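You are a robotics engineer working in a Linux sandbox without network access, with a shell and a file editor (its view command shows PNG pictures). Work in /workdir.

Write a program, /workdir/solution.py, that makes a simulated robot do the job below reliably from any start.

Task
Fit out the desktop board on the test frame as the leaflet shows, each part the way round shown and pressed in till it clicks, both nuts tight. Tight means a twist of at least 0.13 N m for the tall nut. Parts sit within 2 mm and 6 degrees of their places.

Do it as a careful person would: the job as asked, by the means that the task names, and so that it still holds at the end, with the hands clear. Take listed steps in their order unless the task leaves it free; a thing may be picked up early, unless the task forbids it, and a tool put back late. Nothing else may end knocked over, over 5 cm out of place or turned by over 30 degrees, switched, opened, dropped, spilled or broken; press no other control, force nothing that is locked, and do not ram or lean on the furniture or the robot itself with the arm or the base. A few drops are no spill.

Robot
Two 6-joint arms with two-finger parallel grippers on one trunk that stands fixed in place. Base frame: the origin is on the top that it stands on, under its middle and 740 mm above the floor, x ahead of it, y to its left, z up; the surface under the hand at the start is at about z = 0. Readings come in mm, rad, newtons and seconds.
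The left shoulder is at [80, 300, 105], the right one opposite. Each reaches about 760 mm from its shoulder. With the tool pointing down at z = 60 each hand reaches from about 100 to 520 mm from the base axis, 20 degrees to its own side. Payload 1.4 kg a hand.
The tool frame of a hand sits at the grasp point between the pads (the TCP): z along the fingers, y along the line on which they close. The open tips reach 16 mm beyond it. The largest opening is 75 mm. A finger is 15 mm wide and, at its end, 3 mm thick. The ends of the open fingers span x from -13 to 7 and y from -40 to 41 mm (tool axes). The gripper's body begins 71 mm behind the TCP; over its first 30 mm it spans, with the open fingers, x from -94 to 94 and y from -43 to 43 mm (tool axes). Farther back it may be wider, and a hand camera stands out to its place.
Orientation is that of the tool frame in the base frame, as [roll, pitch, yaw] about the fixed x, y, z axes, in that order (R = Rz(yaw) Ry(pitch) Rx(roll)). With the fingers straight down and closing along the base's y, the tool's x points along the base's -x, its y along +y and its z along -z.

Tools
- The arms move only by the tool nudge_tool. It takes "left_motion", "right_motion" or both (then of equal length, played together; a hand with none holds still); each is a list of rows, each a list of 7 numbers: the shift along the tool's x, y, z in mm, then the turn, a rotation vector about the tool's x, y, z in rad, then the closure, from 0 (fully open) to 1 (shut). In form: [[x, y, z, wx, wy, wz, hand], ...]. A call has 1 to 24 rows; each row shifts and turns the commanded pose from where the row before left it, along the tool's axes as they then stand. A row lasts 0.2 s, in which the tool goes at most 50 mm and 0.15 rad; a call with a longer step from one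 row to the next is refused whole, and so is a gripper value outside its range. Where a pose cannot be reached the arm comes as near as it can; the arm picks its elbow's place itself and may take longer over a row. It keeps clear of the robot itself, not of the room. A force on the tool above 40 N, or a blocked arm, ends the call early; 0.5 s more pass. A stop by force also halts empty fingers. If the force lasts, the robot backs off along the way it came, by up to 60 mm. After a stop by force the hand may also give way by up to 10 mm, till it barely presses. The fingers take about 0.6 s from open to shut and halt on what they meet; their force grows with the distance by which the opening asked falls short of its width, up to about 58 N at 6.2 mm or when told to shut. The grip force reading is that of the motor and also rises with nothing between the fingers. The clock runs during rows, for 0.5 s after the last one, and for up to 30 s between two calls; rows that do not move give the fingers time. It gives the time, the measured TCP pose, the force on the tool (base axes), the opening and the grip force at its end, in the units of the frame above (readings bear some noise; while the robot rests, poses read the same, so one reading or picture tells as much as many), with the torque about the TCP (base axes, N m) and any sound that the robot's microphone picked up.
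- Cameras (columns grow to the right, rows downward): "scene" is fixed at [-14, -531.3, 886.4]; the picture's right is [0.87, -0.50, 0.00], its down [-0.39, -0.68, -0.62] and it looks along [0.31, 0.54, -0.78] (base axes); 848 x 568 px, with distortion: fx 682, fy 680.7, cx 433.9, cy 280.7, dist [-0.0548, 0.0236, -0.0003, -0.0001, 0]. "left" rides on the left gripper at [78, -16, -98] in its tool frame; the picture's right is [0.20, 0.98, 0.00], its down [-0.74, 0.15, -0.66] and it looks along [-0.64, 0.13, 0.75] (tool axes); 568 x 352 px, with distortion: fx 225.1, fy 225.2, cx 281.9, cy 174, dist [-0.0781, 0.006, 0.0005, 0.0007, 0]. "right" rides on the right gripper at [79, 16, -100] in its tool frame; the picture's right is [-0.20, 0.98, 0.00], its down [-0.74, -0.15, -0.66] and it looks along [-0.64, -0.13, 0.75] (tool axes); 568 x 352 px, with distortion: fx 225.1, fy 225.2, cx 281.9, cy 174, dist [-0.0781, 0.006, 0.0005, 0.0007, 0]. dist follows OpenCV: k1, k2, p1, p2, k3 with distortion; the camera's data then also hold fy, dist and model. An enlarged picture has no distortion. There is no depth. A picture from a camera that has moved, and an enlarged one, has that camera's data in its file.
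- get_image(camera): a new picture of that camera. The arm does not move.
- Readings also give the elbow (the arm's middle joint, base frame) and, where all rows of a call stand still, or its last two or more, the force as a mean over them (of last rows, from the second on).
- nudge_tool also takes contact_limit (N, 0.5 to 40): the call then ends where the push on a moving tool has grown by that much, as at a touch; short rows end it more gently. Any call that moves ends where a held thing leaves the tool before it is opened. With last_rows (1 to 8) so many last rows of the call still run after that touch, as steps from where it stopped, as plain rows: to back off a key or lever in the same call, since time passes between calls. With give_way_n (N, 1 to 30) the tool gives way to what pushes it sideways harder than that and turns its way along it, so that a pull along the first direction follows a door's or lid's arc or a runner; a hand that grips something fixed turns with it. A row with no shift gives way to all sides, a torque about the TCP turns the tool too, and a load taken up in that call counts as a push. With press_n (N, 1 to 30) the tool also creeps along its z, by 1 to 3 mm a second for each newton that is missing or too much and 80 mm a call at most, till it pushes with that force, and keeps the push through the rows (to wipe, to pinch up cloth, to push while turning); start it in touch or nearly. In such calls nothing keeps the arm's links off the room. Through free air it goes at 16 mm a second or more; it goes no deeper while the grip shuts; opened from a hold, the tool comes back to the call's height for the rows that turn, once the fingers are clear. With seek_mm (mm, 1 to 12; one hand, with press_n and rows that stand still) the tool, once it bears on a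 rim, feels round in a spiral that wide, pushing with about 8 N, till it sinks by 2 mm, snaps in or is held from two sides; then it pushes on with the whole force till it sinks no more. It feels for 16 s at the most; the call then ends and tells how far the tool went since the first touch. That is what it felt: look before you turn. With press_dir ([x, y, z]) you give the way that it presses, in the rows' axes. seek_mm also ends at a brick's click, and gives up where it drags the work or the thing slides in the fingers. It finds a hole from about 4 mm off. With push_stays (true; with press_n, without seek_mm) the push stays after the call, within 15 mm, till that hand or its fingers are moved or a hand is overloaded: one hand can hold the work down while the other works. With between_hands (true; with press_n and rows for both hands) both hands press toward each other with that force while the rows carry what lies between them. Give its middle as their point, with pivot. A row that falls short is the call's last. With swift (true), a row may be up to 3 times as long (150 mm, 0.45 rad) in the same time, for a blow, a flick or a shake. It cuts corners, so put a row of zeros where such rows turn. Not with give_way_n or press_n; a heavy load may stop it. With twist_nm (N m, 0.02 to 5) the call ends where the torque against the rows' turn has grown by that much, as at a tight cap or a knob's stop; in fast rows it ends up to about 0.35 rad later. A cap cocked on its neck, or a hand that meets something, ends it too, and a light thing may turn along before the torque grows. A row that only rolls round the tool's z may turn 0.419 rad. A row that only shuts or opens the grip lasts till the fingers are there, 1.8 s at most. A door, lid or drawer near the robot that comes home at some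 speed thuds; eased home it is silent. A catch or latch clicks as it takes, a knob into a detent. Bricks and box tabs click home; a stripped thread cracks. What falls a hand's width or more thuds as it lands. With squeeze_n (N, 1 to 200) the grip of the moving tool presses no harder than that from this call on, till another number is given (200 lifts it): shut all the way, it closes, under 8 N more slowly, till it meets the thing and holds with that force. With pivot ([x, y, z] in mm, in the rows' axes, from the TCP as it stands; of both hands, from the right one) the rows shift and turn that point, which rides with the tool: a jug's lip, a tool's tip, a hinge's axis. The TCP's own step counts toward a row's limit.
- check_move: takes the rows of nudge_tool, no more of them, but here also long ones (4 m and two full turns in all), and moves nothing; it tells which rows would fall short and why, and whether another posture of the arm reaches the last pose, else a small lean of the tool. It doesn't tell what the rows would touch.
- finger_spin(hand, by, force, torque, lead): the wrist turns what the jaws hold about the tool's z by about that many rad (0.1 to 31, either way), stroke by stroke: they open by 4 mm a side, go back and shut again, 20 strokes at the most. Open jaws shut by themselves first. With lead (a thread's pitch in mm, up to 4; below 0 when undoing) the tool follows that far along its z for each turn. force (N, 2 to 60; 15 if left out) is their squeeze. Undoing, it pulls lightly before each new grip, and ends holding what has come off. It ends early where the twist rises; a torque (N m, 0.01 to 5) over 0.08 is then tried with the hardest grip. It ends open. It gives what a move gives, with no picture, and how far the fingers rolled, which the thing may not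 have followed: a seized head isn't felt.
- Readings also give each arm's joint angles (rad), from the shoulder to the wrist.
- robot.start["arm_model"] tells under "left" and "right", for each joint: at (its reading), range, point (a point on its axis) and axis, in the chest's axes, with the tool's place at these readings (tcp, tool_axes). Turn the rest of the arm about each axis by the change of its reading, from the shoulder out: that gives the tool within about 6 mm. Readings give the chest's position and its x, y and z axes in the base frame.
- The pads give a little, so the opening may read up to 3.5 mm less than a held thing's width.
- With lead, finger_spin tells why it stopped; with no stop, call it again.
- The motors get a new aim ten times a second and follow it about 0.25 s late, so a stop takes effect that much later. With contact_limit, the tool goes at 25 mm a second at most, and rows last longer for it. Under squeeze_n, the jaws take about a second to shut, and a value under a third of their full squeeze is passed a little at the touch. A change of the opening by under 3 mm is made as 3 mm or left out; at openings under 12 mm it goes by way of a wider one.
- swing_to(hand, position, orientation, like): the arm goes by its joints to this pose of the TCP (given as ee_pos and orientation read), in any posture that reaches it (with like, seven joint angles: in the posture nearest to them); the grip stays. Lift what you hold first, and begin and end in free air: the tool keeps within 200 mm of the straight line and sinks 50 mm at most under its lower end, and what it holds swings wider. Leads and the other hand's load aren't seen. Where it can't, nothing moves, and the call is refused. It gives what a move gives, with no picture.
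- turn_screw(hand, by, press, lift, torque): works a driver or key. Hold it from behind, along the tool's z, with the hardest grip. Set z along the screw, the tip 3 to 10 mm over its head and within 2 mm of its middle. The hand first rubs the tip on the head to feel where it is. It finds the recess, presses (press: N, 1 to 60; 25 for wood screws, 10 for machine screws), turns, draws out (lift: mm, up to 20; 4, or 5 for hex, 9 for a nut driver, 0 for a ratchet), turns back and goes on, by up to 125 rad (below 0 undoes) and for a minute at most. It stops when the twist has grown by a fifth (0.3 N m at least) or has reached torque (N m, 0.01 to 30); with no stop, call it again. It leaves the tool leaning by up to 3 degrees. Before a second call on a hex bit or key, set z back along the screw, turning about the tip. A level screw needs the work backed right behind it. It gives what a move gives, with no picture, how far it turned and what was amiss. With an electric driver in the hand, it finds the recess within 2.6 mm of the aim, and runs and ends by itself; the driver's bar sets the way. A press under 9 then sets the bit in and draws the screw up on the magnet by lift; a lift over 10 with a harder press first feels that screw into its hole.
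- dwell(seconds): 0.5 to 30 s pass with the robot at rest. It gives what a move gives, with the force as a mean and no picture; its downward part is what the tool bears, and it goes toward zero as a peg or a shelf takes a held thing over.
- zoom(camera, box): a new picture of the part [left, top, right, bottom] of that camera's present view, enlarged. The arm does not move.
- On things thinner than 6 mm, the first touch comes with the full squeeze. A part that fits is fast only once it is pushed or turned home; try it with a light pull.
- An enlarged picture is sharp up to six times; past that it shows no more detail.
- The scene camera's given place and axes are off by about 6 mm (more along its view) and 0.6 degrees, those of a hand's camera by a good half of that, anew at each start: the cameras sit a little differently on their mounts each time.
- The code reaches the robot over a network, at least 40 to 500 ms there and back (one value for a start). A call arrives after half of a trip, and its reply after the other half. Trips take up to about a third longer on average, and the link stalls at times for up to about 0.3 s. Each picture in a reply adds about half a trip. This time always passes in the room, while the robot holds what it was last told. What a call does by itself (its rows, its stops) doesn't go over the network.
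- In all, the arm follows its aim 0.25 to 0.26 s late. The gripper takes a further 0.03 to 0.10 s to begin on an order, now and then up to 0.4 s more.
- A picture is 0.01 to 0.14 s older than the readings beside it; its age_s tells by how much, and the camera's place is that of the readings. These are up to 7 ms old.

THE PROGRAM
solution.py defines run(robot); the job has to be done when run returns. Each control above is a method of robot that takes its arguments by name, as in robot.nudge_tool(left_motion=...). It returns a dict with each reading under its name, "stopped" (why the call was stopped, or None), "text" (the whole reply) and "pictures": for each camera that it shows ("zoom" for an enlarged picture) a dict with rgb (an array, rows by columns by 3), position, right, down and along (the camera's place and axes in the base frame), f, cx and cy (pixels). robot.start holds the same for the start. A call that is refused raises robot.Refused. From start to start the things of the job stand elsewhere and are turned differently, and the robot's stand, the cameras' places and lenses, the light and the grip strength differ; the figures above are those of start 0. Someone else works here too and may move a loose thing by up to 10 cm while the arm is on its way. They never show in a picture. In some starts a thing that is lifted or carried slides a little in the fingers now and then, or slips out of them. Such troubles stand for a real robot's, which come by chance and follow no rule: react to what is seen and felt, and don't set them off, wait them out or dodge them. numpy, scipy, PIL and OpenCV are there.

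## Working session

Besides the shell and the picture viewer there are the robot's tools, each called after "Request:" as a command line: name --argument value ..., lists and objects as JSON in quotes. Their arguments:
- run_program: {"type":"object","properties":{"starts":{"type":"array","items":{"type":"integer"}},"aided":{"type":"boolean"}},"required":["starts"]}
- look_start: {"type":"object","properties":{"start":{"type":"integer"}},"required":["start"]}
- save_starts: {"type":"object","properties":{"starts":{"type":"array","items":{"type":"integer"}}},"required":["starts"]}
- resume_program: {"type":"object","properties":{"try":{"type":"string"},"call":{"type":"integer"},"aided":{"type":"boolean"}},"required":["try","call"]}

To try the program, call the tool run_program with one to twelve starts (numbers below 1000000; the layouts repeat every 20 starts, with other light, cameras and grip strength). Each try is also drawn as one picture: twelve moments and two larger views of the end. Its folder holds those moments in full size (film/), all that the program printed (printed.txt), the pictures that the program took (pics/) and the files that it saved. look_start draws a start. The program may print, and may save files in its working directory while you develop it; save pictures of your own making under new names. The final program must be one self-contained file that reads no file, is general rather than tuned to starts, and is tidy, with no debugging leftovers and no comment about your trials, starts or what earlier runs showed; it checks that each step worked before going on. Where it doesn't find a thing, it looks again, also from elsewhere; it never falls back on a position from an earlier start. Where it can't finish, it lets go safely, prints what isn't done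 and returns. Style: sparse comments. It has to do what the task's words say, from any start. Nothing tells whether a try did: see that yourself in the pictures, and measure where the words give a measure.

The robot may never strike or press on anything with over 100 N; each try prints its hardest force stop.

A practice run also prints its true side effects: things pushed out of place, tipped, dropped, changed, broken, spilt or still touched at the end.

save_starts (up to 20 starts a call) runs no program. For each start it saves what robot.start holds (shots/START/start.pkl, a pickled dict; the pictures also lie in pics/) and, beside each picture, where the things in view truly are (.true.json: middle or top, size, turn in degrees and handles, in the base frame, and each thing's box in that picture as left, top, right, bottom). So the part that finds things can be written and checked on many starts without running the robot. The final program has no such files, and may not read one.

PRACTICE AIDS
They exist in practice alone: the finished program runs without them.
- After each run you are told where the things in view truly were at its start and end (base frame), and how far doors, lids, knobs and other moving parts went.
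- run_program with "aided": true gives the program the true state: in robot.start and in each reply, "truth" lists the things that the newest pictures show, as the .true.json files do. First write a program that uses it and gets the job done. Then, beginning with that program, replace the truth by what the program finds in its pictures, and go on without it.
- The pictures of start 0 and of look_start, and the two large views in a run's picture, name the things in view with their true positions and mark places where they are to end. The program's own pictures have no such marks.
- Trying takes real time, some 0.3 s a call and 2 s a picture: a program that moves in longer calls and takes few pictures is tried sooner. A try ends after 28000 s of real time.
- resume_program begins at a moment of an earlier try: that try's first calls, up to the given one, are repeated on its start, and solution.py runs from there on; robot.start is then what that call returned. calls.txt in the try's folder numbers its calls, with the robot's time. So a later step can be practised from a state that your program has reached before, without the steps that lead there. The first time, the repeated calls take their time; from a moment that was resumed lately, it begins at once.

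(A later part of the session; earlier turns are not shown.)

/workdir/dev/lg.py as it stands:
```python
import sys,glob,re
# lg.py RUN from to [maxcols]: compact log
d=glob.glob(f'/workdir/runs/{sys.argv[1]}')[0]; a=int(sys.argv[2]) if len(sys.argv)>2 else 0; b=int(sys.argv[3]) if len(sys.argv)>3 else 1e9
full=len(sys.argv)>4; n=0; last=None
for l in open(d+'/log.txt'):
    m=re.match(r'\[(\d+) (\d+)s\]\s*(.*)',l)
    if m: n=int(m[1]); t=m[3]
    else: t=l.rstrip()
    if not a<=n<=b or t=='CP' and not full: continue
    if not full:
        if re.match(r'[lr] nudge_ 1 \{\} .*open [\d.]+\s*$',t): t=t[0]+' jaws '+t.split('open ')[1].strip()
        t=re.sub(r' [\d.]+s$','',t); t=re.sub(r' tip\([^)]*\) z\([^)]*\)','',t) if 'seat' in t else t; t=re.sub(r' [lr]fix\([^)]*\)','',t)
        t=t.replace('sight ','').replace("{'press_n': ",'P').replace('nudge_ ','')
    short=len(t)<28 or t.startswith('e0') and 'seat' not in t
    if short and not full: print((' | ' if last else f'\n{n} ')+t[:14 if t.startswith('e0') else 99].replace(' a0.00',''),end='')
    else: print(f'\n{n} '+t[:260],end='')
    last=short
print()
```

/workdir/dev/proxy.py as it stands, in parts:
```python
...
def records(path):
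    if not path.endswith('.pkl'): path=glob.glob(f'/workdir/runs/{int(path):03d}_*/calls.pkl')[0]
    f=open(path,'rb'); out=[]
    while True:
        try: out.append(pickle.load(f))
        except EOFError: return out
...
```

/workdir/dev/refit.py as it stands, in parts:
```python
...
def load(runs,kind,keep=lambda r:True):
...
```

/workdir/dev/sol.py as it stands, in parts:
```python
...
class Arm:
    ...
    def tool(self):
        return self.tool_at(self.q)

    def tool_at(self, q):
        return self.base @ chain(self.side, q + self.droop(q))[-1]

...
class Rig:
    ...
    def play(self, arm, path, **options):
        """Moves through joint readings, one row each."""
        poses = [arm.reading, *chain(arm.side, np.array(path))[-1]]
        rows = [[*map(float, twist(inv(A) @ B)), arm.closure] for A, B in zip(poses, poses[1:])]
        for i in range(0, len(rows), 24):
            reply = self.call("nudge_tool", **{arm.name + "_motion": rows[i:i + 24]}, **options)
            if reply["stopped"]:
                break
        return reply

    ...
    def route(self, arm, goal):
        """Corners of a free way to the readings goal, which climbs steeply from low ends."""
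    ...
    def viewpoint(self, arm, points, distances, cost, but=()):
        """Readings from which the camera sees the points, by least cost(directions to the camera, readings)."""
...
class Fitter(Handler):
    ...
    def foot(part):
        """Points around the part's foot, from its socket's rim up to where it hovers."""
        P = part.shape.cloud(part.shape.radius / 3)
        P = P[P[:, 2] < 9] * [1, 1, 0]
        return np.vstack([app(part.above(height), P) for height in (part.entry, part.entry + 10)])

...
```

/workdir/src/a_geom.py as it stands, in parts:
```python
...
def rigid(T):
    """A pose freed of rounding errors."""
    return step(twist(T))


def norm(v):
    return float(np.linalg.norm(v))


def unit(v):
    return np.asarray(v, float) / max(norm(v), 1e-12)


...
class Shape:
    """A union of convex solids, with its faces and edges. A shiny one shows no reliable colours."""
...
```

```bash
cd /workdir
python3 - <<'E'
import json,glob,collections
D=collections.defaultdict(list)
for n in range(20):
    seen={}
    for f in glob.glob(f'/workdir/shots/{n}/pics/*.true.json'):
        t=json.load(open(f)); t=t if isinstance(t,list) else t.get('things',t)
        for o in t: seen[o['name'],str(o.get('middle') or o.get('top'))]=o
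    for o in seen.values():
        if not any(k in o['name'] for k in('processor','cooler','nut','memory','graphics','test card','power','beeper','boot','leaflet','test frame','work board')):
            D[n].append((o['name'],[int(x) for x in o.get('middle') or o.get('top')],[int(x) for x in o.get('size',[])]))
for n in D: print(n,'; '.join(f'{a} {b} {c}'.replace(', ',',') for a,b,c in D[n]))
E
cat > /tmp/h1.py <<'E'
import sys; sys.path.insert(0,'/workdir/dev')
from hooks import *
for path in 'runs/017_start0/cp/0334.pkl','runs/017_start10/cp/0108.pkl':
    r=pickle.load(open(path,'rb'))
    for p in r.things: p.shape=Shape(type(p).solids,p.shiny)
    p=[t for t in r.things if t.holder][0]; arm=p.holder; own=unit((arm.tool@arm.eye)[:3,3]-p.seat[:3,3]); pts=r.foot(p)
    near=max(140.0,1.3*norm(np.ptp(pts,axis=0))); t=time.time()
    try: q=r.viewpoint(arm.other,pts,near+np.array([0,50,110,190]),lambda ways,q:3*(ways@own)**2+3*(ways[:,2]-.45)**2,[p])
    except Trouble as e: print(e); continue
    print(p.name,arm.name,arm.q,'helper',arm.other.q,q,arm.other.tool_at(q)[:3,3],time.time()-t); t=time.time(); print(r.route(arm.other,q) is not None,time.time()-t)
E
python3 /tmp/h1.py
```

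```text
fan left [ 0.81  0.58  1.16  1.15  1.37 -0.78] helper [0.03 0.29 1.83 1.02 0.55 0.81] [0.2  0.29 1.86 0.65 0.64 0.63] [ 21.31 -88.02  88.24] 0.4468681812286377
True 0.08712315559387207
beeper left [ 0.65  0.69  1.08  1.18  1.35 -1.06] helper [-0.44  0.06  1.24  1.45  1.57 -0.  ] [ 1.03  0.13  2.31 -0.26  1.98 -1.12] [ 3.53 12.09 58.65] 0.16195416450500488
False 0.9237208366394043Traceback (most recent call last):
  File "<stdin>", line 10, in <module>
TypeError: 'NoneType' object is not iterable
```

```bash
cd /workdir && python3 dev/lg.py 017_start0 306 330 full | cut -c1-220 | head -12; grep -h "stopped\|short" runs/017*/log.txt | cut -c1-200; python3 - <<'E'
import json,glob,collections,sys
sys.path.insert(0,'dev')
from proxy import *
R=records('/workdir/runs/017_start0/calls.pkl')
for i in range(308,320):
    if R[i][0]=='nudge_tool': print(i,list(R[i][1]),R[i][2].get('stopped'),R[i][2].get('refused'),[l for l in R[i][2].get('text','').split('\n') if not l.startswith(('left','right','chest','t:'))])
for n in range(20):
    seen={}
    for f in glob.glob(f'/workdir/shots/{n}/pics/*.true.json'):
        t=json.load(open(f)); t=t if isinstance(t,list) else t.get('things',t)
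        for o in t: seen[o['name'],str(o.get('middle') or o.get('top'))]=o
    print(n,'; '.join(f"{o['name'][-14:]} {[int(x) for x in o.get('middle') or o.get('top') or []]}{[int(x) for x in o.get('size') or []]}".replace(', ',',') for o in seen.values() if not any(k in o['name'] for k in('processor','cooler','nut','memory','graphics','test card','power','beeper','boot','leaflet','test frame','work board'))))
E
```

```text
307 sight e0.77 a0.00 c0.72 tip(2.3 -0.3 3.8) z(0.26 0.00 -0.96) lfix(-0.1 -1.4 0.2) 0.1s
307 plan fan -0.7 ['l tip(2 -0 4) z(0.3 0.0 -1.0) w50'] 0.1s
314 sight e0.72 a0.86 c0.70 seat(-1.1 0.5 9.3 0.3 0.1 -0.1) tip(-0.3 -2.4 3.6) z(0.00 -0.26 -0.97) lfix(0.6 0.7 -0.9) rfix(-0.0 -0.3 -0.4) 0.8s
319 sight e0.73 a0.86 c0.70 seat(-0.1 -0.6 8.7 0.4 -0.1 -0.0) tip(-0.3 -2.5 3.8) z(0.00 -0.26 -0.96) lfix(0.1 0.3 -0.5) rfix(-0.1 -0.3 -0.1) 0.7s
324 sight e0.71 a0.85 c0.70 seat(-1.2 0.4 5.6 0.5 -0.2 -0.1) tip(-0.3 -2.6 3.6) z(0.00 -0.27 -0.96) lfix(-0.6 -0.4 -0.4) rfix(-0.3 -0.4 -0.3) 0.6s
329 sight e0.72 a0.85 c0.69 seat(-0.2 -1.7 6.1 -0.6 0.2 -0.4) tip(-0.3 -2.3 3.9) z(0.00 -0.26 -0.96) lfix(-1.0 -0.4 -0.4) rfix(-0.1 -0.8 -0.5) 0.7s
[269 477s] TEXT fingers rolled: 0.052 | strokes: 3 | stopped: the arm has no room for the strokes
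[274 505s] TEXT fingers rolled: 0.035 | strokes: 2 | stopped: the grip shut on nothing
[279 510s] TEXT fingers rolled: 0.0 | strokes: 0 | stopped: the jaws are shut, and hold nothing
[284 515s] TEXT fingers rolled: 0.0 | strokes: 0 | stopped: the jaws are shut, and hold nothing
[155 273s] TEXT fingers rolled: 3.019 | strokes: 5 | stopped: the arm has no room for the strokes
[158 310s] TEXT fingers rolled: 0.035 | strokes: 2 | stopped: the grip shut on nothing
[161 312s] TEXT fingers rolled: 0.0 | strokes: 0 | stopped: the jaws are shut, and hold nothing
[164 315s] TEXT fingers rolled: 0.0 | strokes: 0 | stopped: the jaws are shut, and hold nothing
[221 418s] TEXT fingers rolled: 0.052 | strokes: 3 | stopped: the arm has no room for the strokes
[132 213s]   r nudge_ 1 {} tip (-124.3 -154.7 -12.4) F (-2 2 9) open 0.0 stopped in row 1 (right hand): the force on the tool passed its limit at 42 
308 ['left_motion'] None None []
309 ['left_motion'] None None []
310 ['right_motion'] None None []
315 ['left_motion'] None None []
0 d work t-shirt [][]; d work t-shirt [][286,372,20]
1 d work t-shirt [][]
2 d work t-shirt [][]
3 d work t-shirt [][286,372,20]
4 d work t-shirt [][]; d work t-shirt [][286,372,20]
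5 d work t-shirt [][]; d work t-shirt [][286,372,20]
6 d work t-shirt [][]
7 d work t-shirt [][]
8 d work t-shirt [][]
9 d work t-shirt [][]
10 d work t-shirt [][]; d work t-shirt [][286,372,20]
11 d work t-shirt [][]
12 d work t-shirt [][]; d work t-shirt [][286,372,20]
13 d work t-shirt [][]
14 d work t-shirt [][]
15 d work t-shirt [][]; d work t-shirt [][286,372,20]
16 d work t-shirt [][]; d work t-shirt [][286,372,20]
17 d work t-shirt [][]
18 d work t-shirt [][]; d work t-shirt [][286,372,20]
19 d work t-shirt [][]; d work t-shirt [][286,372,20]
```

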